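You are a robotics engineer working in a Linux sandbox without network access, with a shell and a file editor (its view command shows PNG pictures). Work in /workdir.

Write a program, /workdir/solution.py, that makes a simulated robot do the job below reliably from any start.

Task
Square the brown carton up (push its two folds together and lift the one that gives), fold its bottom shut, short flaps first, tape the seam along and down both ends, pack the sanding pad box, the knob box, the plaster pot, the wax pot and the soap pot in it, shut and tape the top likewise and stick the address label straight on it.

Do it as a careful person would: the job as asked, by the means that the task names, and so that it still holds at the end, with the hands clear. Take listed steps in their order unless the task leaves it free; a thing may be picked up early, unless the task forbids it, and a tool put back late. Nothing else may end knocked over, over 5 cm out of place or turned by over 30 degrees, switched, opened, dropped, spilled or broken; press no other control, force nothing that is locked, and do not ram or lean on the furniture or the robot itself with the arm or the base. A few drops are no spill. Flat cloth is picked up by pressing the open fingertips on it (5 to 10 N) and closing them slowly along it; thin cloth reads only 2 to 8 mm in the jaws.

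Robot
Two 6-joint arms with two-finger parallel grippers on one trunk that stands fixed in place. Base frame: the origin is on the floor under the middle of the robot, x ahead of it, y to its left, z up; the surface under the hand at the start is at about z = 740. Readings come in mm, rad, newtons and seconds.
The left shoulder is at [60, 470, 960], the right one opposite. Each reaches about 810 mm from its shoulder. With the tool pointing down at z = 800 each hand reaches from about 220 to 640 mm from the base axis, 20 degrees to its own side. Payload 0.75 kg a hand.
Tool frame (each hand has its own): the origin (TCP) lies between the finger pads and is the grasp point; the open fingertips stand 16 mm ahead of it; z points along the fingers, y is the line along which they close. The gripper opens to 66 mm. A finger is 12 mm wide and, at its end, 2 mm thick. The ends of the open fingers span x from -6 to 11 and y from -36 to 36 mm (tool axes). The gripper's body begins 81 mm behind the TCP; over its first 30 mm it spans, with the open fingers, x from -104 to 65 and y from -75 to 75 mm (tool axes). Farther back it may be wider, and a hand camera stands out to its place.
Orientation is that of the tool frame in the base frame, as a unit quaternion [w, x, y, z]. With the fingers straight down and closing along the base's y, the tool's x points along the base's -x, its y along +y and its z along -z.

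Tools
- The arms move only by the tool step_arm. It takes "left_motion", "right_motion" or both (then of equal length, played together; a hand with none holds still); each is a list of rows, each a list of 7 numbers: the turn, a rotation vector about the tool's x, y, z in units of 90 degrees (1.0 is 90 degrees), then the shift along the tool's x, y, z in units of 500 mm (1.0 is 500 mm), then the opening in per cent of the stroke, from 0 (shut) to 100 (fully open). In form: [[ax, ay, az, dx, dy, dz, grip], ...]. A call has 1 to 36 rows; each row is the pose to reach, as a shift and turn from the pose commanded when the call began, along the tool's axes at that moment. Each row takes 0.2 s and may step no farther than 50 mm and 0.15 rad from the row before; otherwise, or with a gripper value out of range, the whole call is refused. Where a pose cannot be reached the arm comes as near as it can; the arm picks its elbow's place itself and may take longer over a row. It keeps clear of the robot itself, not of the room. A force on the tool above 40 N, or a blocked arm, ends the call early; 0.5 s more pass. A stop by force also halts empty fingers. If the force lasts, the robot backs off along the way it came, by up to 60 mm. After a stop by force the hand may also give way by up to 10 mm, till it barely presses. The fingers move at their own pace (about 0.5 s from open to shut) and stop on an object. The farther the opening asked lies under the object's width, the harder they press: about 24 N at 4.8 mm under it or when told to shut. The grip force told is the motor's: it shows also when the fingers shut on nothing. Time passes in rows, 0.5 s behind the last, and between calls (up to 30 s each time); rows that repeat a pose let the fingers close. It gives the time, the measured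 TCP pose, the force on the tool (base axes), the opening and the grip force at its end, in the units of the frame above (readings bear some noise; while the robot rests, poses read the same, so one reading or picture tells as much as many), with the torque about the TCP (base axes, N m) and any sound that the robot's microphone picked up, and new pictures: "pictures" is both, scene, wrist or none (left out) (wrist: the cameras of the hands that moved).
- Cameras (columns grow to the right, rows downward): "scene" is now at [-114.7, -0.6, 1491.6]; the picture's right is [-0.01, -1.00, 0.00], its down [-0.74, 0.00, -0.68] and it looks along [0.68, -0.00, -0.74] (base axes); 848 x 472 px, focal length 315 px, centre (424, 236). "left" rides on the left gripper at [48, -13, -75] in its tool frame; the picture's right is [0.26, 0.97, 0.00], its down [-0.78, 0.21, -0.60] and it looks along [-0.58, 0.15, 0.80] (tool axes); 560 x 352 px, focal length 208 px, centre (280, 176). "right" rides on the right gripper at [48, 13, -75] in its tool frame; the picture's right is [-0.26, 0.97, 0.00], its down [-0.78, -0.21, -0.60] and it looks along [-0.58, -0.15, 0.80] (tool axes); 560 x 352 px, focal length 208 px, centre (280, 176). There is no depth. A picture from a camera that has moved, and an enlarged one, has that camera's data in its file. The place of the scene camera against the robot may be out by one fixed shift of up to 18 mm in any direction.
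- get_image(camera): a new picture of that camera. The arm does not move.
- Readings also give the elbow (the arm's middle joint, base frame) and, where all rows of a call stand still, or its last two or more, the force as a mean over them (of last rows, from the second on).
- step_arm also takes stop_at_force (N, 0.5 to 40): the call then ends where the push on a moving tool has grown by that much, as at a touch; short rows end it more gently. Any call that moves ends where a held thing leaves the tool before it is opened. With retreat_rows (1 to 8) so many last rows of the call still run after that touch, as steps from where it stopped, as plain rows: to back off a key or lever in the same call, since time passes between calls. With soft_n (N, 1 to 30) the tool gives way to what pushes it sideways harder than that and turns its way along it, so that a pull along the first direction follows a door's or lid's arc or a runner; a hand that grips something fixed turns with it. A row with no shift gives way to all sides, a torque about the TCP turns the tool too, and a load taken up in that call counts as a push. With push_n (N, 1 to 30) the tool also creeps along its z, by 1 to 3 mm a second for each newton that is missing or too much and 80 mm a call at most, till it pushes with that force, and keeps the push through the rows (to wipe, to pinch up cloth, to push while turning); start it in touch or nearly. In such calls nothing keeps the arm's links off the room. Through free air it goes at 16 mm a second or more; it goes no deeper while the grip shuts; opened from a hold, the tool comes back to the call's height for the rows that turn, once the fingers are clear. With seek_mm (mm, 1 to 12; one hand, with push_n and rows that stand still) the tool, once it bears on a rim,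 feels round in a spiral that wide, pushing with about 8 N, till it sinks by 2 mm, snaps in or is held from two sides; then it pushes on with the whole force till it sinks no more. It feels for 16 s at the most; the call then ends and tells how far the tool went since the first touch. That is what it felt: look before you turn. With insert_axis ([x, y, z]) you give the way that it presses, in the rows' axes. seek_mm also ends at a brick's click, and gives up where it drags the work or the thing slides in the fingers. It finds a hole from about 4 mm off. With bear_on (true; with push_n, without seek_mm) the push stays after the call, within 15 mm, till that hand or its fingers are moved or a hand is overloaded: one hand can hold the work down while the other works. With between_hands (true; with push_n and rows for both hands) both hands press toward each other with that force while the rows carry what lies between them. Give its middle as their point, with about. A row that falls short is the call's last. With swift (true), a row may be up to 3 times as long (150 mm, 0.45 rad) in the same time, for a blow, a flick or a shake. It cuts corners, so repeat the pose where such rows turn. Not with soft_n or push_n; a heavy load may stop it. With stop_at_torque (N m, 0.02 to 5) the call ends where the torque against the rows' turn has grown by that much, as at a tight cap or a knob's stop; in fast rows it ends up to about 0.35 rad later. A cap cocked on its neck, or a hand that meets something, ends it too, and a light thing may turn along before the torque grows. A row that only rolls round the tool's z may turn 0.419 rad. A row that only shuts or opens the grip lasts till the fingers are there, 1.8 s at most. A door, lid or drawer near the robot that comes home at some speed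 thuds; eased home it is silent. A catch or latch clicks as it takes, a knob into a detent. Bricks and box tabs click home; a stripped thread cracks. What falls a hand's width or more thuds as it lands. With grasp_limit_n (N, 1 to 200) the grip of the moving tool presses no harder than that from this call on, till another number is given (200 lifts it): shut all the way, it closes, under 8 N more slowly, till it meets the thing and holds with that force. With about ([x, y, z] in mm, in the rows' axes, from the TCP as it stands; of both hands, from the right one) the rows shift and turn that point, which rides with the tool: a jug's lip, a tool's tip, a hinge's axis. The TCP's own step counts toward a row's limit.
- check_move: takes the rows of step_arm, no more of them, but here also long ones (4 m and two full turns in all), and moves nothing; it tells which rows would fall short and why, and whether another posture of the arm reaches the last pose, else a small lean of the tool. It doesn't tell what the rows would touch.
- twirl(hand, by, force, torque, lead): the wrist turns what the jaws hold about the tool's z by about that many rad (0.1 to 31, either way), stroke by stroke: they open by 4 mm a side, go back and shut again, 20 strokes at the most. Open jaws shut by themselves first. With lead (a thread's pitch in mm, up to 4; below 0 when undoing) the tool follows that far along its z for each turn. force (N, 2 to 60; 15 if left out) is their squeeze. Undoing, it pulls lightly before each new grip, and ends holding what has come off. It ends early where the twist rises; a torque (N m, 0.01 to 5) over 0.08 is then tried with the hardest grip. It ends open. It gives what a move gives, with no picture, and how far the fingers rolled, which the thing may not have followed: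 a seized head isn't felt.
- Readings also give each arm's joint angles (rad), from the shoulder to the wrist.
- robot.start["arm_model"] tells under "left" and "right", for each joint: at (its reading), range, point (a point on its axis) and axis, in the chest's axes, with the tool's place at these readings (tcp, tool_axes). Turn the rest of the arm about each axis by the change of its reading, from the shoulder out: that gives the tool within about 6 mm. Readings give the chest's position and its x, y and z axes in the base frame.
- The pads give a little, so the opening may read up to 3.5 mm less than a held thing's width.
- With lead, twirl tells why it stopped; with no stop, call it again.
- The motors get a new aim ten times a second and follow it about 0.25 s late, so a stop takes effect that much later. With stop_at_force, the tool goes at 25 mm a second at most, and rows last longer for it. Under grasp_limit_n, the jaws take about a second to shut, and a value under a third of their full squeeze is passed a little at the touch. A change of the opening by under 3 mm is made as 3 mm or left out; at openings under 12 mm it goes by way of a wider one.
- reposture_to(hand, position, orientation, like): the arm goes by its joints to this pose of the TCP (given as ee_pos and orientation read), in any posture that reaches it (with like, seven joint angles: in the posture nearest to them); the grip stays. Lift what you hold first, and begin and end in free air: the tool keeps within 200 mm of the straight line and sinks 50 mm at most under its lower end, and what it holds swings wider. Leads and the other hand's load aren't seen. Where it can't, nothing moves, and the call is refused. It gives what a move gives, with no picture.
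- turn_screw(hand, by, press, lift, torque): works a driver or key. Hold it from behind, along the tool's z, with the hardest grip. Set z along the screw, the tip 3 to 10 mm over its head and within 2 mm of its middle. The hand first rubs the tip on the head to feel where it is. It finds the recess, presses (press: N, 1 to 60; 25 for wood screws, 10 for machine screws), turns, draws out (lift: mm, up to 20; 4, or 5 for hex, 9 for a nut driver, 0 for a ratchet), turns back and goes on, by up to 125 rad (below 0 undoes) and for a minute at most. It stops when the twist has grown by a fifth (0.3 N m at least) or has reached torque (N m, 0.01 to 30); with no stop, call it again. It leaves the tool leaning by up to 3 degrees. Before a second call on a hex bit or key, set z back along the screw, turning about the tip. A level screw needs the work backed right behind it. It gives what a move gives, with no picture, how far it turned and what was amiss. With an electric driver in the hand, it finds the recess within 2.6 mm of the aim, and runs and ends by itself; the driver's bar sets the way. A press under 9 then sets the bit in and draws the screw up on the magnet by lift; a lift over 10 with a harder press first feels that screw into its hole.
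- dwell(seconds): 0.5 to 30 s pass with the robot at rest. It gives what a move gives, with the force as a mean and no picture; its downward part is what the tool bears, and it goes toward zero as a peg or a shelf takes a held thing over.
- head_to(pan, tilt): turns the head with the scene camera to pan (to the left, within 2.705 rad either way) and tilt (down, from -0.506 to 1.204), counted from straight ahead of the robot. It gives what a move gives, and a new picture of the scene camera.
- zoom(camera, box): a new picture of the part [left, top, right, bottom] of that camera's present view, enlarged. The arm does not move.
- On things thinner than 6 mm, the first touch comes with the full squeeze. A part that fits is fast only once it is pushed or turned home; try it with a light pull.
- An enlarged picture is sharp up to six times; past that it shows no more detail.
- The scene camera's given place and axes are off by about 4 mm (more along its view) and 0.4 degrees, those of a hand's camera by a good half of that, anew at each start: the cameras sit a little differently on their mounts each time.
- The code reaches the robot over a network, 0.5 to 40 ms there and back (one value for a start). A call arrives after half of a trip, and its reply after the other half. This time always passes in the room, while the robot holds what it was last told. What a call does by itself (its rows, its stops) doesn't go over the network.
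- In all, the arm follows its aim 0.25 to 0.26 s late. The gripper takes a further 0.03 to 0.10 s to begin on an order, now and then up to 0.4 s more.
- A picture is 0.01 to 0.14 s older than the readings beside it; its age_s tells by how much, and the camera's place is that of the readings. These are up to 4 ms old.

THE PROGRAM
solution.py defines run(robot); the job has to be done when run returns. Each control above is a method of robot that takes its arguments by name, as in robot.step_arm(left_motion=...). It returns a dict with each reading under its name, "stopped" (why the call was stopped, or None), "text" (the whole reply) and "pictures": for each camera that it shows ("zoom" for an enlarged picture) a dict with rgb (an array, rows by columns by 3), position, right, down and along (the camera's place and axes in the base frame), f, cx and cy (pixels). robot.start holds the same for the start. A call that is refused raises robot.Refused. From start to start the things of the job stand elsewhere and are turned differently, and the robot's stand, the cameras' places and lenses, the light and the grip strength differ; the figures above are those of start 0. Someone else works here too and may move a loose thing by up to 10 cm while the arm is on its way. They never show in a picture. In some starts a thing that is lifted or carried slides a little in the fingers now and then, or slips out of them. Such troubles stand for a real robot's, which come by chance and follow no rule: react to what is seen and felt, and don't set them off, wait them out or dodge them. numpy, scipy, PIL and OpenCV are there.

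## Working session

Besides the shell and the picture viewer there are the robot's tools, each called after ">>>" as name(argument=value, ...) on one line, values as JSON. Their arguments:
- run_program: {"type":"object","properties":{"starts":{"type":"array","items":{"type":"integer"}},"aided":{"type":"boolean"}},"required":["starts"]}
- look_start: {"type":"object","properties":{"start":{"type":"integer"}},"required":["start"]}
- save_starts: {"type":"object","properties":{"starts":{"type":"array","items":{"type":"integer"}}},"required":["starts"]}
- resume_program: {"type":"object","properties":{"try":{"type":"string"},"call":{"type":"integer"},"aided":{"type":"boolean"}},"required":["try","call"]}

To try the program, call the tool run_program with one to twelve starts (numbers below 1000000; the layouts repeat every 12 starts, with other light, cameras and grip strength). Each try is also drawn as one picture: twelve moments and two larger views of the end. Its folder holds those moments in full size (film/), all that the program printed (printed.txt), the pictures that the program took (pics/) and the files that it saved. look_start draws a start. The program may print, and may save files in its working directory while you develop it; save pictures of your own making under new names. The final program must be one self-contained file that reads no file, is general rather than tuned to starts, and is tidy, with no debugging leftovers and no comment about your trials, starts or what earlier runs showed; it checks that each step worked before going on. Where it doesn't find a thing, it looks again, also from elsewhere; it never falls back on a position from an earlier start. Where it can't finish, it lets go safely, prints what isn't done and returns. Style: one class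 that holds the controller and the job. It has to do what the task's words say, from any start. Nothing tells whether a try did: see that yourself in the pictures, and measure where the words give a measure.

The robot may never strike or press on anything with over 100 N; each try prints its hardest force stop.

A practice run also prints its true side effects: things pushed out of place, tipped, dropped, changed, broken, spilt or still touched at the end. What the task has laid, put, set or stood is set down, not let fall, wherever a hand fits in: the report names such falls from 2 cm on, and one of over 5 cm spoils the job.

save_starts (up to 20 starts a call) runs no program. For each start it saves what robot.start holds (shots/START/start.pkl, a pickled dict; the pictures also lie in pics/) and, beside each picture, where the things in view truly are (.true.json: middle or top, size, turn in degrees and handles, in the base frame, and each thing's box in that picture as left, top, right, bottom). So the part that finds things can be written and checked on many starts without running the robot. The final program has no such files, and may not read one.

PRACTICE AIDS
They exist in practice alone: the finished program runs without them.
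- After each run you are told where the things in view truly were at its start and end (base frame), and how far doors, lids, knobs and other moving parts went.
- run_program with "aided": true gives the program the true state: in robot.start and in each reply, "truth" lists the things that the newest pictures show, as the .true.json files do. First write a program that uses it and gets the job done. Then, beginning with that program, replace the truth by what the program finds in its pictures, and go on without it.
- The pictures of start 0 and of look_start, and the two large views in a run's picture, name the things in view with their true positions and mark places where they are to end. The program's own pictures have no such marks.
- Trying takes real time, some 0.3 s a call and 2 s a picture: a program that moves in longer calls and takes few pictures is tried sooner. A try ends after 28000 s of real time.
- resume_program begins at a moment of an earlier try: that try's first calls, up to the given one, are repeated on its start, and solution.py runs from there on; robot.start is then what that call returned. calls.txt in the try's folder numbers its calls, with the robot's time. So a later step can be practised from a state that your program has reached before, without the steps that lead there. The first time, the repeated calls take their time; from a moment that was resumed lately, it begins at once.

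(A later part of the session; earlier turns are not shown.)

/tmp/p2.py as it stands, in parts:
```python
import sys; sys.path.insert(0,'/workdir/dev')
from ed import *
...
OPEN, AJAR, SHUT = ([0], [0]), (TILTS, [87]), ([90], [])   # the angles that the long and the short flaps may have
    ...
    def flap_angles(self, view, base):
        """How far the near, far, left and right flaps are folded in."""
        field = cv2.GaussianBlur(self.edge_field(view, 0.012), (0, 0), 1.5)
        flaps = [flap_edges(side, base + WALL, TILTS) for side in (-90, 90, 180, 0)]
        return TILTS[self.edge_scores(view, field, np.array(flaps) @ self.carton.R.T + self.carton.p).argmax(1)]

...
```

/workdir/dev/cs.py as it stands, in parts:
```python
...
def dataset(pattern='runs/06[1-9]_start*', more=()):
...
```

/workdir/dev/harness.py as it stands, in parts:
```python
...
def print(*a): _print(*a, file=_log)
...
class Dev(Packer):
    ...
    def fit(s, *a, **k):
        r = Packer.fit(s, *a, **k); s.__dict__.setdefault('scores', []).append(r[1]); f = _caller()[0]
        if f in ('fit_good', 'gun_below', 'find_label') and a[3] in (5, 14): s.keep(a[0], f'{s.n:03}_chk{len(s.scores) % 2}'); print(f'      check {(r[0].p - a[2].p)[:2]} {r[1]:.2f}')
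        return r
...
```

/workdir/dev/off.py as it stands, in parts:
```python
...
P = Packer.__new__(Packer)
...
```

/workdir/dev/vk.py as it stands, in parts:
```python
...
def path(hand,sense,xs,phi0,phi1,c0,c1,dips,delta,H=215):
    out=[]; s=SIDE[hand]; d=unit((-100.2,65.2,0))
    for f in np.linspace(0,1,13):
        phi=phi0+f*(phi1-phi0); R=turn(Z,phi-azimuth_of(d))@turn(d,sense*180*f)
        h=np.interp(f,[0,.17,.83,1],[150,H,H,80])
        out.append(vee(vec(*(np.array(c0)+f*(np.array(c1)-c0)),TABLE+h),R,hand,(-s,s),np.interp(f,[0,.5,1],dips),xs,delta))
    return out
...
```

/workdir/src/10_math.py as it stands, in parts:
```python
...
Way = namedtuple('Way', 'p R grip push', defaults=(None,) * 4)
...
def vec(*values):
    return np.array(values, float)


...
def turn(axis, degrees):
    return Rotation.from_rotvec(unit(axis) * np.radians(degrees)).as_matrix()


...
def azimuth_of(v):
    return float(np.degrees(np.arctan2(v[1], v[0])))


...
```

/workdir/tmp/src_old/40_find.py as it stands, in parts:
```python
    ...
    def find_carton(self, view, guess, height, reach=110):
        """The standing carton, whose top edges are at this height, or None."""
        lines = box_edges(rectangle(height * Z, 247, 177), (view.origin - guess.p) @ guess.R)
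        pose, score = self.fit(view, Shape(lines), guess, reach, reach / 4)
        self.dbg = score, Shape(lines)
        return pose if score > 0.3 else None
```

```bash
cd /workdir && cat > dev/ed.py <<'EOF'
import os, glob; os.chdir('/workdir')
def _file(p,a):
    if not p.startswith('src'): return p
    c=[f for f in sorted(glob.glob('src/*.py')) if a in open(f).read()]
    if len(c)!=1: raise SystemExit(f'{len(c)} files hold: {a[:70]!r}')
    return c[0]
def sub(p,a,b):
    p=_file(p,a); s=open(p).read()
    if s.count(a)!=1: raise SystemExit(f'{s.count(a)} times in {p}: {a[:70]!r}')
    open(p,'w').write(s.replace(a,b))
def between(p,a,b,new):
    p=_file(p,a); s=open(p).read(); i=s.index(a); j=s.index(b,i) if b else len(s); open(p,'w').write(s[:i]+new+s[j:])
def S(a,b): sub('src',a,b)
def B(a,b,new): between('src',a,b,new)
EOF
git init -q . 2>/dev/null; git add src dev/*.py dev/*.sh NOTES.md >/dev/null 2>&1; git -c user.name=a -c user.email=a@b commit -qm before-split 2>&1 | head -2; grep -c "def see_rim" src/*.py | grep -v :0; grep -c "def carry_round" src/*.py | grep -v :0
python /tmp/p2.py; cat > /tmp/t.py <<'EOF'
import sys; sys.path.insert(0,'/workdir/dev')
from cs import *
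import time
D=dataset(); rng=np.random.default_rng(0); k=int(sys.argv[1])
P.found=lambda view,shape,guess,reach,yr,least,faint: P.fit(view,shape,guess,reach,yr,faint)
for f,v,base,state,T,a in D[k::4]:
    P.carton=Way(T.p+vec(*rng.uniform(-40,40,2),0),T.R@turn(Z,rng.uniform(-10,10))); t=time.time()
    w,s=P.find_carton(v,base,dict(open=OPEN,half=AJAR,shut=SHUT)[state],110); P.carton=w
    e=(w.p-T.p)[:2]; y=azimuth_of(T.R.T@w.R[:,0])
    print(f[5:-4],state,e.round(),round(y,1),f'{s:.2f} {time.time()-t:.1f}s',*((P.flap_angles(v,base),[x and round(x) for x in a.values()]) if state=='half' else ()),'BAD'*bool(np.linalg.norm(e)>11 or abs(y)>3))
EOF
(python /tmp/t.py 0 > tmp/a.txt & python /tmp/t.py 1 > tmp/b.txt; wait); cat tmp/a.txt tmp/b.txt | sort -k2,2 | cut -c1-110
```

```text
bash: line 358: git: command not found
src/55_fold.py:1
src/55_fold.py:1
065_start7/501 half [ 4. -2.] 0.6 0.33 4.8s [60 90 30 85] [58, 41, 87, 94] 
066_start7/490 half [ 3. -1.] 0.4 0.32 4.9s [60 90 50 85] [59, 40, 87, 98] 
067_start12/168 half [1. 8.] 0.3 0.34 5.3s [55 85 85 80] [66, 23, 89, 106] 
067_start13/185 half [ 7. -1.] 0.1 0.50 4.8s [65 50 90 90] [33, None, 87, None] 
067_start14/163 half [-4. -2.] -0.9 0.37 4.4s [60 35 90 80] [60, 37, 88, 105] 
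067_start14/173 half [-2. -1.] -0.7 0.38 4.5s [30 90 65 85] [33, 57, 88, 88] 
067_start15/178 half [ 3. -1.] 2.2 0.42 3.6s [35 90 20 85] [33, 20, 86, 86] 
067_start16/182 half [0. 4.] 0.0 0.34 5.0s [55 85 85 85] [66, 33, 89, 106] 
067_start18/181 half [2. 2.] 0.1 0.41 3.7s [30 90 20 85] [32, 17, 112, 84] 
067_start19/168 half [ 6. -4.] -0.2 0.37 4.9s [75 85 35 85] [66, 20, 89, 105] 
067_start19/178 half [ 0. -6.] -0.9 0.37 4.9s [90 90 60 85] [34, 14, 108, 84] 
067_start20/170 half [ 5. -1.] 0.9 0.38 5.3s [65 90 90 85] [64, 23, 89, 104] 
067_start22/182 half [-3. -5.] 0.7 0.46 3.8s [35 90 20 85] [32, 24, 87, 85] 
067_start22/191 half [-7. -7.] 0.3 0.38 4.0s [35 90 85 85] [31, 22, 85, 85] 
067_start23/169 half [-1. -3.] 0.2 0.34 4.8s [70 35 90 80] [63, 36, 89, 106] 
061_start7/143 open [ 8. -3.] -0.8 0.50 0.7s 
061_start7/277 open [ 6. -4.] -0.1 0.51 0.6s 
062_start7/278 open [ 6. -4.] -0.1 0.49 0.6s 
062_start7/365 open [ 6. -4.] 0.3 0.53 0.6s 
062_start7/403 open [ 6. -4.] 0.3 0.53 0.6s 
063_start7/474 open [ 5. -4.] 0.3 0.52 0.6s 
063_start7/475 open [ 6. -4.] 0.3 0.54 0.6s 
065_start7/475 open [ 6. -4.] 0.3 0.54 0.6s 
067_start12/142 open [-0.  6.] 0.9 0.55 0.7s 
067_start13/141 open [3. 1.] 1.0 0.58 0.7s 
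067_start13/142 open [0. 1.] 1.0 0.56 0.7s 
067_start14/138 open [-4. -2.] 0.1 0.54 0.6s 
067_start15/140 open [8. 1.] 0.2 0.55 0.6s 
067_start15/141 open [ 7. -0.] 0.5 0.52 0.6s 
067_start16/139 open [ 3. -2.] -0.9 0.49 0.6s 
067_start16/157 open [-0.  1.] -0.2 0.54 0.7s 
067_start17/143 open [5. 0.] 1.1 0.60 0.7s 
067_start17/144 open [5. 1.] 1.1 0.59 0.7s 
067_start18/142 open [-0.  0.] 0.1 0.59 0.7s 
067_start18/143 open [-0.  1.] 0.1 0.58 0.7s 
067_start19/140 open [ 5. -3.] 0.2 0.55 0.7s 
067_start20/144 open [-1.  3.] 1.7 0.58 0.8s 
067_start21/141 open [3. 5.] 1.6 0.50 0.7s 
067_start21/142 open [4. 5.] 1.2 0.50 0.7s 
067_start22/143 open [-4. -2.] 0.2 0.54 0.7s 
067_start22/144 open [-1. -3.] 0.2 0.55 0.7s 
067_start23/144 open [-3. -2.] 0.7 0.56 0.7s 
067_start23/283 open [-2. -7.] 1.6 0.49 0.6s 
067_start23/336 open [-2. -6.] 0.6 0.56 0.7s 
067_start23/371 open [-2. -6.] 0.6 0.56 0.6s 
067_start23/483 open [-3. -6.] 0.6 0.56 0.7s 
067_start23/484 open [-3. -6.] 0.6 0.55 0.6s 
061_start7/178 shut [ 0. -1.] 0.4 0.49 0.5s 
065_start7/587 shut [ 3. -2.] 0.2 0.52 0.4s 
065_start7/647 shut [ 4. -2.] 0.8 0.56 0.5s 
066_start7/497 shut [ 1. -2.] -0.2 0.51 0.5s 
067_start23/263 shut [ 2. -5.] -0.1 0.50 0.5s 
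```

```bash
cd /workdir && wc -l src/*.py dev/*.py && cat dev/mk.sh dev/e2.py dev/e1.py
```

```text
    60 src/00_head.py
   202 src/10_math.py
   177 src/20_control.py
   145 src/30_sight.py
   183 src/40_find.py
   107 src/50_square.py
   190 src/55_fold.py
   119 src/60_tape.py
   187 src/70_pack.py
     4 src/90_run.py
    18 dev/cal.py
    67 dev/cal2.py
    43 dev/cal3.py
    15 dev/calo.py
    27 dev/cs.py
    36 dev/cs2.py
    27 dev/cs3.py
   100 dev/dry.py
     2 dev/e1.py
     2 dev/e2.py
    14 dev/e3.py
    14 dev/ed.py
    45 dev/geo.py
   111 dev/harness.py
    18 dev/lay.py
     6 dev/lays.py
   230 dev/lib.py
    13 dev/lk.py
     9 dev/mont.py
    18 dev/off.py
    11 dev/ov.py
    16 dev/ov2.py
    24 dev/pk.py
    41 dev/pk2.py
    22 dev/rect.py
    47 dev/st.py
     9 dev/t.py
    11 dev/t2.py
     5 dev/t3.py
    38 dev/t4.py
    10 dev/t5.py
    22 dev/t6.py
    10 dev/t7.py
    22 dev/vk.py
    14 dev/vk2.py
     8 dev/vk3.py
  2499 total
#!/bin/bash
# mk.sh [exp files] -> dev build; no args -> final build
cd /workdir
if [ $# -eq 0 ]; then cat src/[0-9]*.py > solution.py; else cat src/[0-8]*.py dev/harness.py "$@" > solution.py; fi
python -m py_compile solution.py
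def run(robot):
    Dev(robot,load='062_start7/c10',stop=12).work()
def run(robot):
    Dev(robot).work()
```

```bash
cd /workdir && cat src/00_head.py src/10_math.py src/20_control.py
```

```text
"""Make up a carton, pack it, tape it shut and label it with a two-armed robot.

Lengths are in mm, forces in N and angles in degrees; only joint angles are in rad.
"""
import re
from collections import namedtuple
from contextlib import suppress
from itertools import product
from types import SimpleNamespace

import cv2
import numpy as np
from scipy.optimize import least_squares
from scipy.spatial.transform import Rotation

X, Y, Z = np.eye(3)
HANDS = ('left', 'right')
SIDE = {'left': 1, 'right': -1}
TABLE = 740.0
WALL, FLAP, CARD = 103.5, 85.5, 3.5      # the carton's height, and what upright or shut flaps add to it
BOTTOM_UP, UPRIGHT = 83.0, 0.0           # how much higher the carton stands on its flaps, and on its bottom
TILTS = np.arange(0, 91, 5)
OPEN, AJAR, SHUT = ([0], [0]), (TILTS, [87]), ([90], [])   # the angles that the long and the short flaps may have
WORK_AZIMUTH = -39.0                     # turned so, and at these places, both arms reach all of the carton
WORK_PLACE = {BOTTOM_UP: np.array([398.0, -44.0]), UPRIGHT: np.array([405.0, -34.0])}

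# The goods. place is where each goes in the carton: along, across and above the table. The hand barely fits
# between the flaps, so it points in at yaw from the carton's length and at lean from the vertical.
Thing = namedtuple('Thing', 'name size round colour place yaw lean', defaults=(None,) * 4)
GOODS = (Thing('sanding pad box', (85, 50, 34), False, (70, 110, 55), (69, 0, 7), 0, 28),
         Thing('knob box', (50, 45, 40), False, (150, 52, 40), (72, 0, 41), 0, 28),
         Thing('plaster pot', (54, 54, 62), True, (212, 204, 186), (-3, 38, 3.5), 58, 32),
         Thing('wax pot', (54, 54, 40), True, (198, 160, 60), (-61, -2, 7), 5, -8),
         Thing('soap pot', (42, 42, 68), True, (66, 115, 160), (-3, -37, 3.5), -61, 27))
BOARD = TABLE + 9                        # the goods stand on it

# The tape gun, in its own axes: x from the handle to the head, z along the roll's axle.
HANDLE, ROLLER, ROLL = np.array([[-48.0, -18.5, 0.0], [141.5, -50.5, 0.0], [38.0, 9.5, 0.0]])
GUN_PARTS = ((Thing('roll', (106, 106, 56), True), (38, 9.5, -29)),
             (Thing('handle', (130, 22, 43), False), (-88, -18.5, -29)))
RED, ORANGE, WHITE = (165, 35, 30), (175, 100, 35), (225, 222, 220)

# The arms.
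SHOULDER = np.array([60.0, 470.0, 960.0])
UPPER_ARM = np.array([59.55, 0.0, 300.0])
FOREARM, WRIST_TO_TOOL = 300.0, 199.7
SPAN = 597.0                                          # the most that is asked from the shoulder to the wrist
TOOL_IN_WRIST = np.array([[0.0, 0, 1], [0, 1, 0], [-1, 0, 0]])
JOINT_MIN = np.array([-3.0, -1.77, 0.35, -3.0, 0.15, -3.0])   # short of a straight elbow or wrist
JOINT_MAX = np.array([3.0, 1.17, 3.05, 3.0, 2.15, 3.0])
DEAD_BAND = np.array([4, 10, 5, 3, 2, 6]) / 1000      # rad that a joint trails its command
STIFFNESS = np.array([55, 280, 280, 25, 100, 25.0])   # N m per rad
FINGERTIP = np.array([2.0, 0.0, 16.0])                # in the tool's axes
STILL = 1.0                                           # seconds until a picture shows a moved arm at rest
PARKED = np.radians([-30, -35, 130, 0, 85, 0])
CALIBRATION_POSES = np.radians([
    [34, 44, 43, -20, 95, -118], [38, -9, 127, -28, 30, -89], [9, 1, 112, 13, 65, -72],
    [55, 5, 105, -30, 73, -33], [30, 25, 76, 35, 98, 31], [21, 17, 107, 64, 38, 64],
    [25, 35, 58, 25, 82, 134]])

# A pose of the tool with the opening (per cent) and the force to exert; None keeps the last value.
Way = namedtuple('Way', 'p R grip push', defaults=(None,) * 4)
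# A picture and its camera; the columns of axes are right, down and along.
View = namedtuple('View', 'rgb origin axes f centre')
# How a thing looks, in its own axes: its edges, points of it that have a colour, and the edges that each flap may have.
Shape = namedtuple('Shape', 'lines spots colour flaps', defaults=(None, None, ()))
# The pose of the lifted tape gun in the tool's axes.
GUN_IN_HAND = Way(np.array([46.8, -18.0, 30.8]), np.array([[0.6756, 0, 0.7373], [0, -1, 0], [0.7373, 0, -0.6756]]))


class Trouble(Exception):
    """A step of the job did not work."""


class Stopped(Trouble):
    """A move did not run to its end."""


def vec(*values):
    return np.array(values, float)


def unit(v):
    return np.asarray(v, float) / np.linalg.norm(v)


def turn(axis, degrees):
    return Rotation.from_rotvec(unit(axis) * np.radians(degrees)).as_matrix()


def rotvec(R):
    return Rotation.from_matrix(R).as_rotvec()


def from_rotvec(v):
    return Rotation.from_rotvec(v).as_matrix()


def heading(azimuth, dip=0.0):
    """The direction at this azimuth (from x to the left) and this far below the horizontal."""
    a, d = np.radians([azimuth, dip])
    return vec(np.cos(a) * np.cos(d), np.sin(a) * np.cos(d), -np.sin(d))


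def azimuth_of(v):
    return float(np.degrees(np.arctan2(v[1], v[0])))


def wrap(degrees, period=360.0):
    return (degrees + period / 2) % period - period / 2


def frame(z, x=None, y=None):
    """The axes whose z is given and whose x (or y) lies as near as it can to the given one."""
    z = unit(z)
    x = unit(np.cross(y, z) if x is None else x - z * (z @ x))
    return np.c_[x, np.cross(z, x), z]


def tip_at(p, R, grip=None, push=None, point=FINGERTIP):
    """The way point that brings this point of the tool to p."""
    return Way(np.asarray(p, float) - R @ point, R, grip, push)


def about(i, rad):
    """The rotation about coordinate axis i."""
    c, s, j, k = np.cos(rad), np.sin(rad), (i + 1) % 3, (i + 2) % 3
    R = np.eye(3)
    R[j, j], R[j, k], R[k, j], R[k, k] = c, -s, s, c
    return R


def forward(hand, q):
    """The tool's pose at these joint angles."""
    s = -SIDE[hand]
    upper = about(2, s * q[0]) @ about(1, q[1])
    fore = upper @ about(1, q[2] - np.pi / 2)
    last = fore @ about(0, s * q[3]) @ about(1, q[4]) @ about(0, s * q[5])
    wrist = SHOULDER * vec(1, -s, 1) + upper @ UPPER_ARM + fore[:, 0] * FOREARM
    return wrist + last[:, 0] * WRIST_TO_TOOL, last @ TOOL_IN_WRIST


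def inverse(hand, p, R):
    """The joint angles for a pose, with the elbow up and the wrist bent down; limits are not looked at."""
    s = -SIDE[hand]
    wrist = p - R[:, 2] * WRIST_TO_TOOL - SHOULDER * vec(1, -s, 1)
    swivel, out = np.arctan2(wrist[1], wrist[0]), np.hypot(wrist[0], wrist[1])
    upper, span = np.linalg.norm(UPPER_ARM), np.linalg.norm(wrist)
    cosine = (upper ** 2 + span ** 2 - FOREARM ** 2) / (2 * upper * span)
    if abs(cosine) > 1:
        raise Trouble(f'the {hand} arm cannot reach {np.round(p)}')
    lean = np.arctan2(out, wrist[2]) - np.arccos(cosine) - np.arctan2(UPPER_ARM[0], UPPER_ARM[2])
    elbow = about(1, lean) @ UPPER_ARM
    pitch = np.arctan2(elbow[2] - wrist[2], out - elbow[0])
    M = (about(2, swivel) @ about(1, pitch)).T @ R @ TOOL_IN_WRIST.T
    return vec(s * swivel, lean, pitch + np.pi / 2 - lean, s * np.arctan2(M[1, 0], -M[2, 0]),
               np.arccos(np.clip(M[0, 0], -1, 1)), s * np.arctan2(M[0, 1], M[0, 2]))


def lean_into_reach(hand, way, point=0 * Z):
    """The way point, leant a little about this point of the tool where the arm would be stretched out."""
    pivot = way.p + way.R @ point
    wrist, shoulder = way.p - way.R[:, 2] * WRIST_TO_TOOL - pivot, SHOULDER * vec(1, SIDE[hand], 1) - pivot
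    a, b = np.linalg.norm(wrist), np.linalg.norm(shoulder)
    now, most = np.arccos(np.clip(vec(wrist @ shoulder, (a * a + b * b - SPAN ** 2) / 2) / (a * b), -1, 1))
    if now <= most:
        return way
    R = from_rotvec(unit(np.cross(wrist, shoulder)) * min(now - most, 0.2)) @ way.R
    return way._replace(p=pivot - R @ point, R=R)


def ease(hand, path):
    """How far, in rad, the arm stays from its limits along a path; below zero it cannot follow it."""
    poses = [path[0][:2]]
    for way in path[1:]:
        p, R = poses[-1]
        spin = rotvec(R.T @ way.R)
        count = int(max(np.linalg.norm(way.p - p) / 25, np.linalg.norm(spin) / 0.12)) + 1
        poses += [(p + f * (way.p - p), R @ from_rotvec(f * spin)) for f in np.arange(1, count + 1) / count]
    try:
        q = np.unwrap([inverse(hand, *lean_into_reach(hand, Way(p, R))[:2]) for p, R in poses], axis=0)
    except Trouble:
        return -1.0
    return min((q - JOINT_MIN).min(), (JOINT_MAX - q).min())


def jacobian(hand, q, point):
    """The shift in m of a point of the tool for each rad of each joint."""
    places = np.array([p + R @ point for p, R in (forward(hand, q + d) for d in np.eye(7, 6) * 1e-5)])
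    return (places[:6] - places[6]).T * 100


def project(view, points):
    d = (np.asarray(points, float) - view.origin) @ view.axes
    return view.centre + view.f * d[..., :2] / np.maximum(d[..., 2:], 1e-3)


def cast(view, pixels, z):
    """Where the rays through these pixels meet the height z."""
    d = (np.asarray(pixels, float) - view.centre) / view.f
    d = np.concatenate([d, np.ones_like(d[..., :1])], -1) @ view.axes.T
    return view.origin + d * ((z - view.origin[2]) / d[..., 2])[..., None]


def sample(image, pixels):
    """The image at a two-dimensional array of pixel places; zero outside it."""
    return cv2.remap(image, pixels.astype(np.float32) - 0.5, None, cv2.INTER_LINEAR)


def chain(*points):
    """The lines from each point to the next."""
    return list(zip(points, points[1:]))


def ring(centre, radius, first=0.0, last=360.0, count=12):
    return [centre + radius * heading(azimuth) for azimuth in np.linspace(first, last, count + 1)]


def rectangle(centre, length, width):
    return [centre + vec(x * length, y * width, 0) / 2 for x, y in ((-1, -1), (1, -1), (1, 1), (-1, 1), (-1, -1))]


def box_edges(corners, eye):
    """The edges that are seen from eye of an upright box with these top corners round the z axis."""
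    lines = chain(*corners)
    for a, b in chain(*corners):
        if (eye - a)[:2] @ (a + b)[:2] > 0:
            lines += chain(a, a - a * Z, b - b * Z, b)
    return lines


def flap_edges(side, height, angles):
    """The edges, at each angle, of the flap that is hinged at this height on the carton's side at this azimuth."""
    out, half = (85, 122) if side % 180 else (120, 82)
    along, edges = half * heading(side + 90), []
    for angle in angles:
        hinge = out * heading(side) + (height - 1) * Z + CARD * heading(side, -angle)
        end = hinge + 85 * heading(side, -90 - angle)
        edges.append(chain(hinge - along, end - along, end + along, hinge + along, hinge - along))
    return np.array(edges)


def hand_outline(gap):
    """Points on the underside of the gripper, in the tool's axes."""
    fingers = [(x * (6 + back / 3), y * (gap / 2 + 2 + 0.36 * back), -back)
               for x, y, back in product((-1, 0, 1), (-1, 1), range(0, 80, 10))]
    rail = product((-24, 20), range(-75, 76, 15), [-88])
    cameras = [*product((38, 63), (-25, 0, 25), [-82]), *product([-103], (-22, 22), [-112])]
    return FINGERTIP + [*fingers, *rail, *cameras]


def room_round(things, points):
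    """How near a set of points comes to any of these pairs of a standing thing and its pose."""
    room = np.inf
    for thing, pose in things:
        x, y, z = np.moveaxis((points - pose.p) @ pose.R, -1, 0)
        length, width, height = thing.size
        beside = np.hypot(x, y) - length / 2 if thing.round else np.maximum(abs(x) - length / 2, abs(y) - width / 2)
        room = np.minimum(room, np.maximum(beside, z - height).min(-1))
    return room


class Packer:
    """The controller of both arms, the robot's sight and the job."""

    def __init__(self, robot):
        self.robot = robot
        self.reading = robot.start
        self.scene_error = np.zeros(6)
        self.carton = None   # where the carton was last seen or put
        self.gun = None      # where the gun belongs
        self.rips = 0        # how often the tape has been heard to come off its roll
        self.arms = {}
        for hand in HANDS:
            self.arms[hand] = SimpleNamespace(offset=np.zeros(6), mount=np.zeros(6), bias=np.zeros(6), grip=100.0,
                                              load=None, weight=0.0, contact=np.zeros(3))
            self.adopt_pose(hand)

    # ---------------------------------------------------------------- arm control

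    def call(self, control, **arguments):
        reply = getattr(self.robot, control)(**arguments)
        if 'left_ee_pos' in reply:
            self.reading = reply
            self.rips += len(re.findall(r'\brip\b', reply['text']))
        return reply

    def read_pose(self, hand):
        w, x, y, z = self.reading[hand + '_orientation']
        return vec(*self.reading[hand + '_ee_pos']), Rotation.from_quat([x, y, z, w]).as_matrix()

    def read_joints(self, hand):
        return np.delete(vec(*self.reading[hand + '_joint angles']), 2)

    def joints(self, hand):
        """The true joint angles."""
        return self.read_joints(hand) + self.arms[hand].offset

    def pose(self, hand):
        """The true pose of the tool."""
        p, R = self.read_pose(hand)
        (p0, R0), (p1, R1) = forward(hand, self.read_joints(hand)), forward(hand, self.joints(hand))
        return p + p1 - p0, R1 @ R0.T @ R

    def point(self, hand, point=FINGERTIP):
        p, R = self.pose(hand)
        return p + R @ point

    def width(self, hand):
        return self.reading[hand + '_grip_width']

    def adopt_pose(self, hand):
        """Take the measured pose as the commanded one, as the robot does after a stop."""
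        arm = self.arms[hand]
        arm.command = self.read_pose(hand)
        arm.way = Way(*self.pose(hand), arm.grip, np.zeros(3))
        arm.q = inverse(hand, arm.way.p, arm.way.R)
        arm.trend, arm.bias = np.zeros((2, 6))

    def command_for(self, hand, way):
        """The command that brings the soft, rubbing joints to a way point with its force."""
        arm = self.arms[hand]
        way = lean_into_reach(hand, way, arm.contact)
        q = inverse(hand, way.p, way.R)
        arm.trend = np.clip(arm.trend + (q - arm.q) / 0.002, -1, 1)
        arm.q, arm.way, arm.grip = q, way, way.grip
        q = q - arm.offset + arm.bias + DEAD_BAND * arm.trend
        if way.push.any() or arm.weight:
            q = q + jacobian(hand, arm.q, arm.contact).T @ (way.push + arm.weight * Z) / STIFFNESS
        arm.command = forward(hand, q)
        return arm.command

    def rows_through(self, paths, step, swing, ramp):
        """Way points for the hands, cut into rows that run together."""
        rows = {hand: [self.arms[hand].way] for hand in paths}
        for i in range(max(map(len, paths.values()))):
            legs, count = {}, 1
            for hand, path in paths.items():
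                old = rows[hand][-1]
                new = Way(*(o if n is None else n for o, n in zip(old, path[min(i, len(path) - 1)])))
                legs[hand] = old, new, rotvec(old.R.T @ new.R)
                need = (np.linalg.norm(new.p - old.p) / step, np.degrees(np.linalg.norm(legs[hand][2])) / swing,
                        np.linalg.norm(new.push - old.push) / 6)
                count = max(count, int(np.ceil(max(need) - 1e-6)))
            for hand, (old, new, spin) in legs.items():
                for f in np.arange(1, count + 1) / count:
                    rows[hand].append(Way(old.p + f * (new.p - old.p), old.R @ from_rotvec(f * spin),
                                          old.grip + f * (new.grip - old.grip) if ramp else new.grip,
                                          old.push + f * (new.push - old.push)))
        return {hand: path[1:] for hand, path in rows.items()}

    def motion(self, hand, ways):
        """Way points as the rows of step_arm."""
        p0, R0 = self.arms[hand].command
        commands = [(*self.command_for(hand, way), way.grip) for way in ways]
        return [np.r_[rotvec(R0.T @ R) / (np.pi / 2), (p - p0) @ R0 / 500, grip].tolist() for p, R, grip in commands]

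    def move(self, left=None, right=None, step=30.0, swing=6.5, ramp=False, **options):
        """Move through way points in straight lines."""
        paths = {hand: [path] if isinstance(path, Way) else path
                 for hand, path in zip(HANDS, (left, right)) if path is not None}
        rows = self.rows_through(paths, step, swing, ramp)
        while count := min(map(len, rows.values())):
            motions = {hand + '_motion': self.motion(hand, ways[:36]) for hand, ways in rows.items()}
            reply, done = self.call('step_arm', **motions, **options), 36
            lost = re.search(r'row (\d+) \((\w+) hand\): the held thing left', reply['stopped'] or '')
            if lost and not self.arms[lost[2]].load:   # only a flap has left the open fingers
                rows = {hand: rows.get(hand, count * [arm.way]) for hand, arm in self.arms.items()}
                done = max(int(lost[1]) - 2, 0)
                for hand, arm in self.arms.items():
                    arm.command = self.read_pose(hand)
            elif reply['stopped'] or 'out of reach' in reply['text']:
                for hand in HANDS if reply['stopped'] else rows:
                    self.adopt_pose(hand)
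                raise Stopped(reply['stopped'] or 'an arm fell short')
            rows = {hand: ways[done:] for hand, ways in rows.items()}

    def shift(self, left=None, right=None, **options):
        ways = {hand: Way(self.arms[hand].way.p + by) for hand, by in zip(HANDS, (left, right)) if by is not None}
        self.move(**ways, **options)

    def settle(self, *hands, within=1.5, tries=3):
        """Close the loop on the measured joints until the hands stand where they are wanted."""
        for _ in range(tries):
            ways = {}
            for hand in hands:
                arm, (p, R) = self.arms[hand], self.pose(hand)
                if np.linalg.norm(p - arm.way.p) < within and np.linalg.norm(rotvec(R.T @ arm.way.R)) < 0.02:
                    continue
                error = np.clip(arm.q - inverse(hand, p, R), -0.03, 0.03)
                large = np.abs(error) > vec(1.2, 1.2, 1.5, 8, 3, 8) / 1000
                reverses = large & (np.sign(error) * arm.trend < 0.9)
                arm.bias = np.clip(arm.bias + large * np.where(reverses, 0.6, 0.9) * error, -0.04, 0.04)
                arm.trend = np.where(reverses, 0.8 * np.sign(error), arm.trend)
                ways[hand] = arm.way
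            if not ways:
                return
            self.move(**ways)

    def swing_to(self, left=None, right=None, grip=None):
        """Move the joints straight to these angles."""
        goals = {hand: q for hand, q in zip(HANDS, (left, right)) if q is not None}
        count = 1
        for hand, q in goals.items():
            poses = [forward(hand, c) for c in np.linspace(self.arms[hand].q, q, 21)]
            for (p0, R0), (p1, R1) in zip(poses, poses[1:]):
                need = max(np.linalg.norm(p1 - p0) / 36, np.linalg.norm(rotvec(R0.T @ R1)) / 0.12)
                count = max(count, int(np.ceil(20 * need)), int(np.abs(q - self.arms[hand].q).max() / 0.15))
        paths = {hand: [Way(*forward(hand, c), grip, np.zeros(3))
                        for c in np.linspace(self.arms[hand].q, q, count + 1)[1:]] for hand, q in goals.items()}
        self.move(**paths, step=40, swing=7.5)

    def enter(self, left=None, right=None, grip=None):
        """Swing the hands to the start of their paths, after checking that they can follow them."""
        paths = {hand: path for hand, path in zip(HANDS, (left, right)) if path is not None}
        if any(ease(hand, path) < 0 for hand, path in paths.items()):
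            raise Trouble('the work lies out of reach')
        self.swing_to(**{hand: inverse(hand, *lean_into_reach(hand, path[0])[:2]) for hand, path in paths.items()},
                      grip=grip)

    def park(self, *hands):
        self.swing_to(**{hand: PARKED for hand in hands or HANDS})

    @staticmethod
    def per_hand(stages):
        """A list of way points for both hands, as one path for each hand."""
        return {hand: [stage[hand] for stage in stages] for hand in stages[0]}

    def touch(self, hand, by, force=9.0):
        """Creep on until something is touched; tell whether it was."""
        try:
            self.shift(**{hand: by}, step=3, stop_at_force=force)
        except Stopped:
            return True
        return False

    def wait(self, seconds):
        self.call('dwell', seconds=seconds)
```

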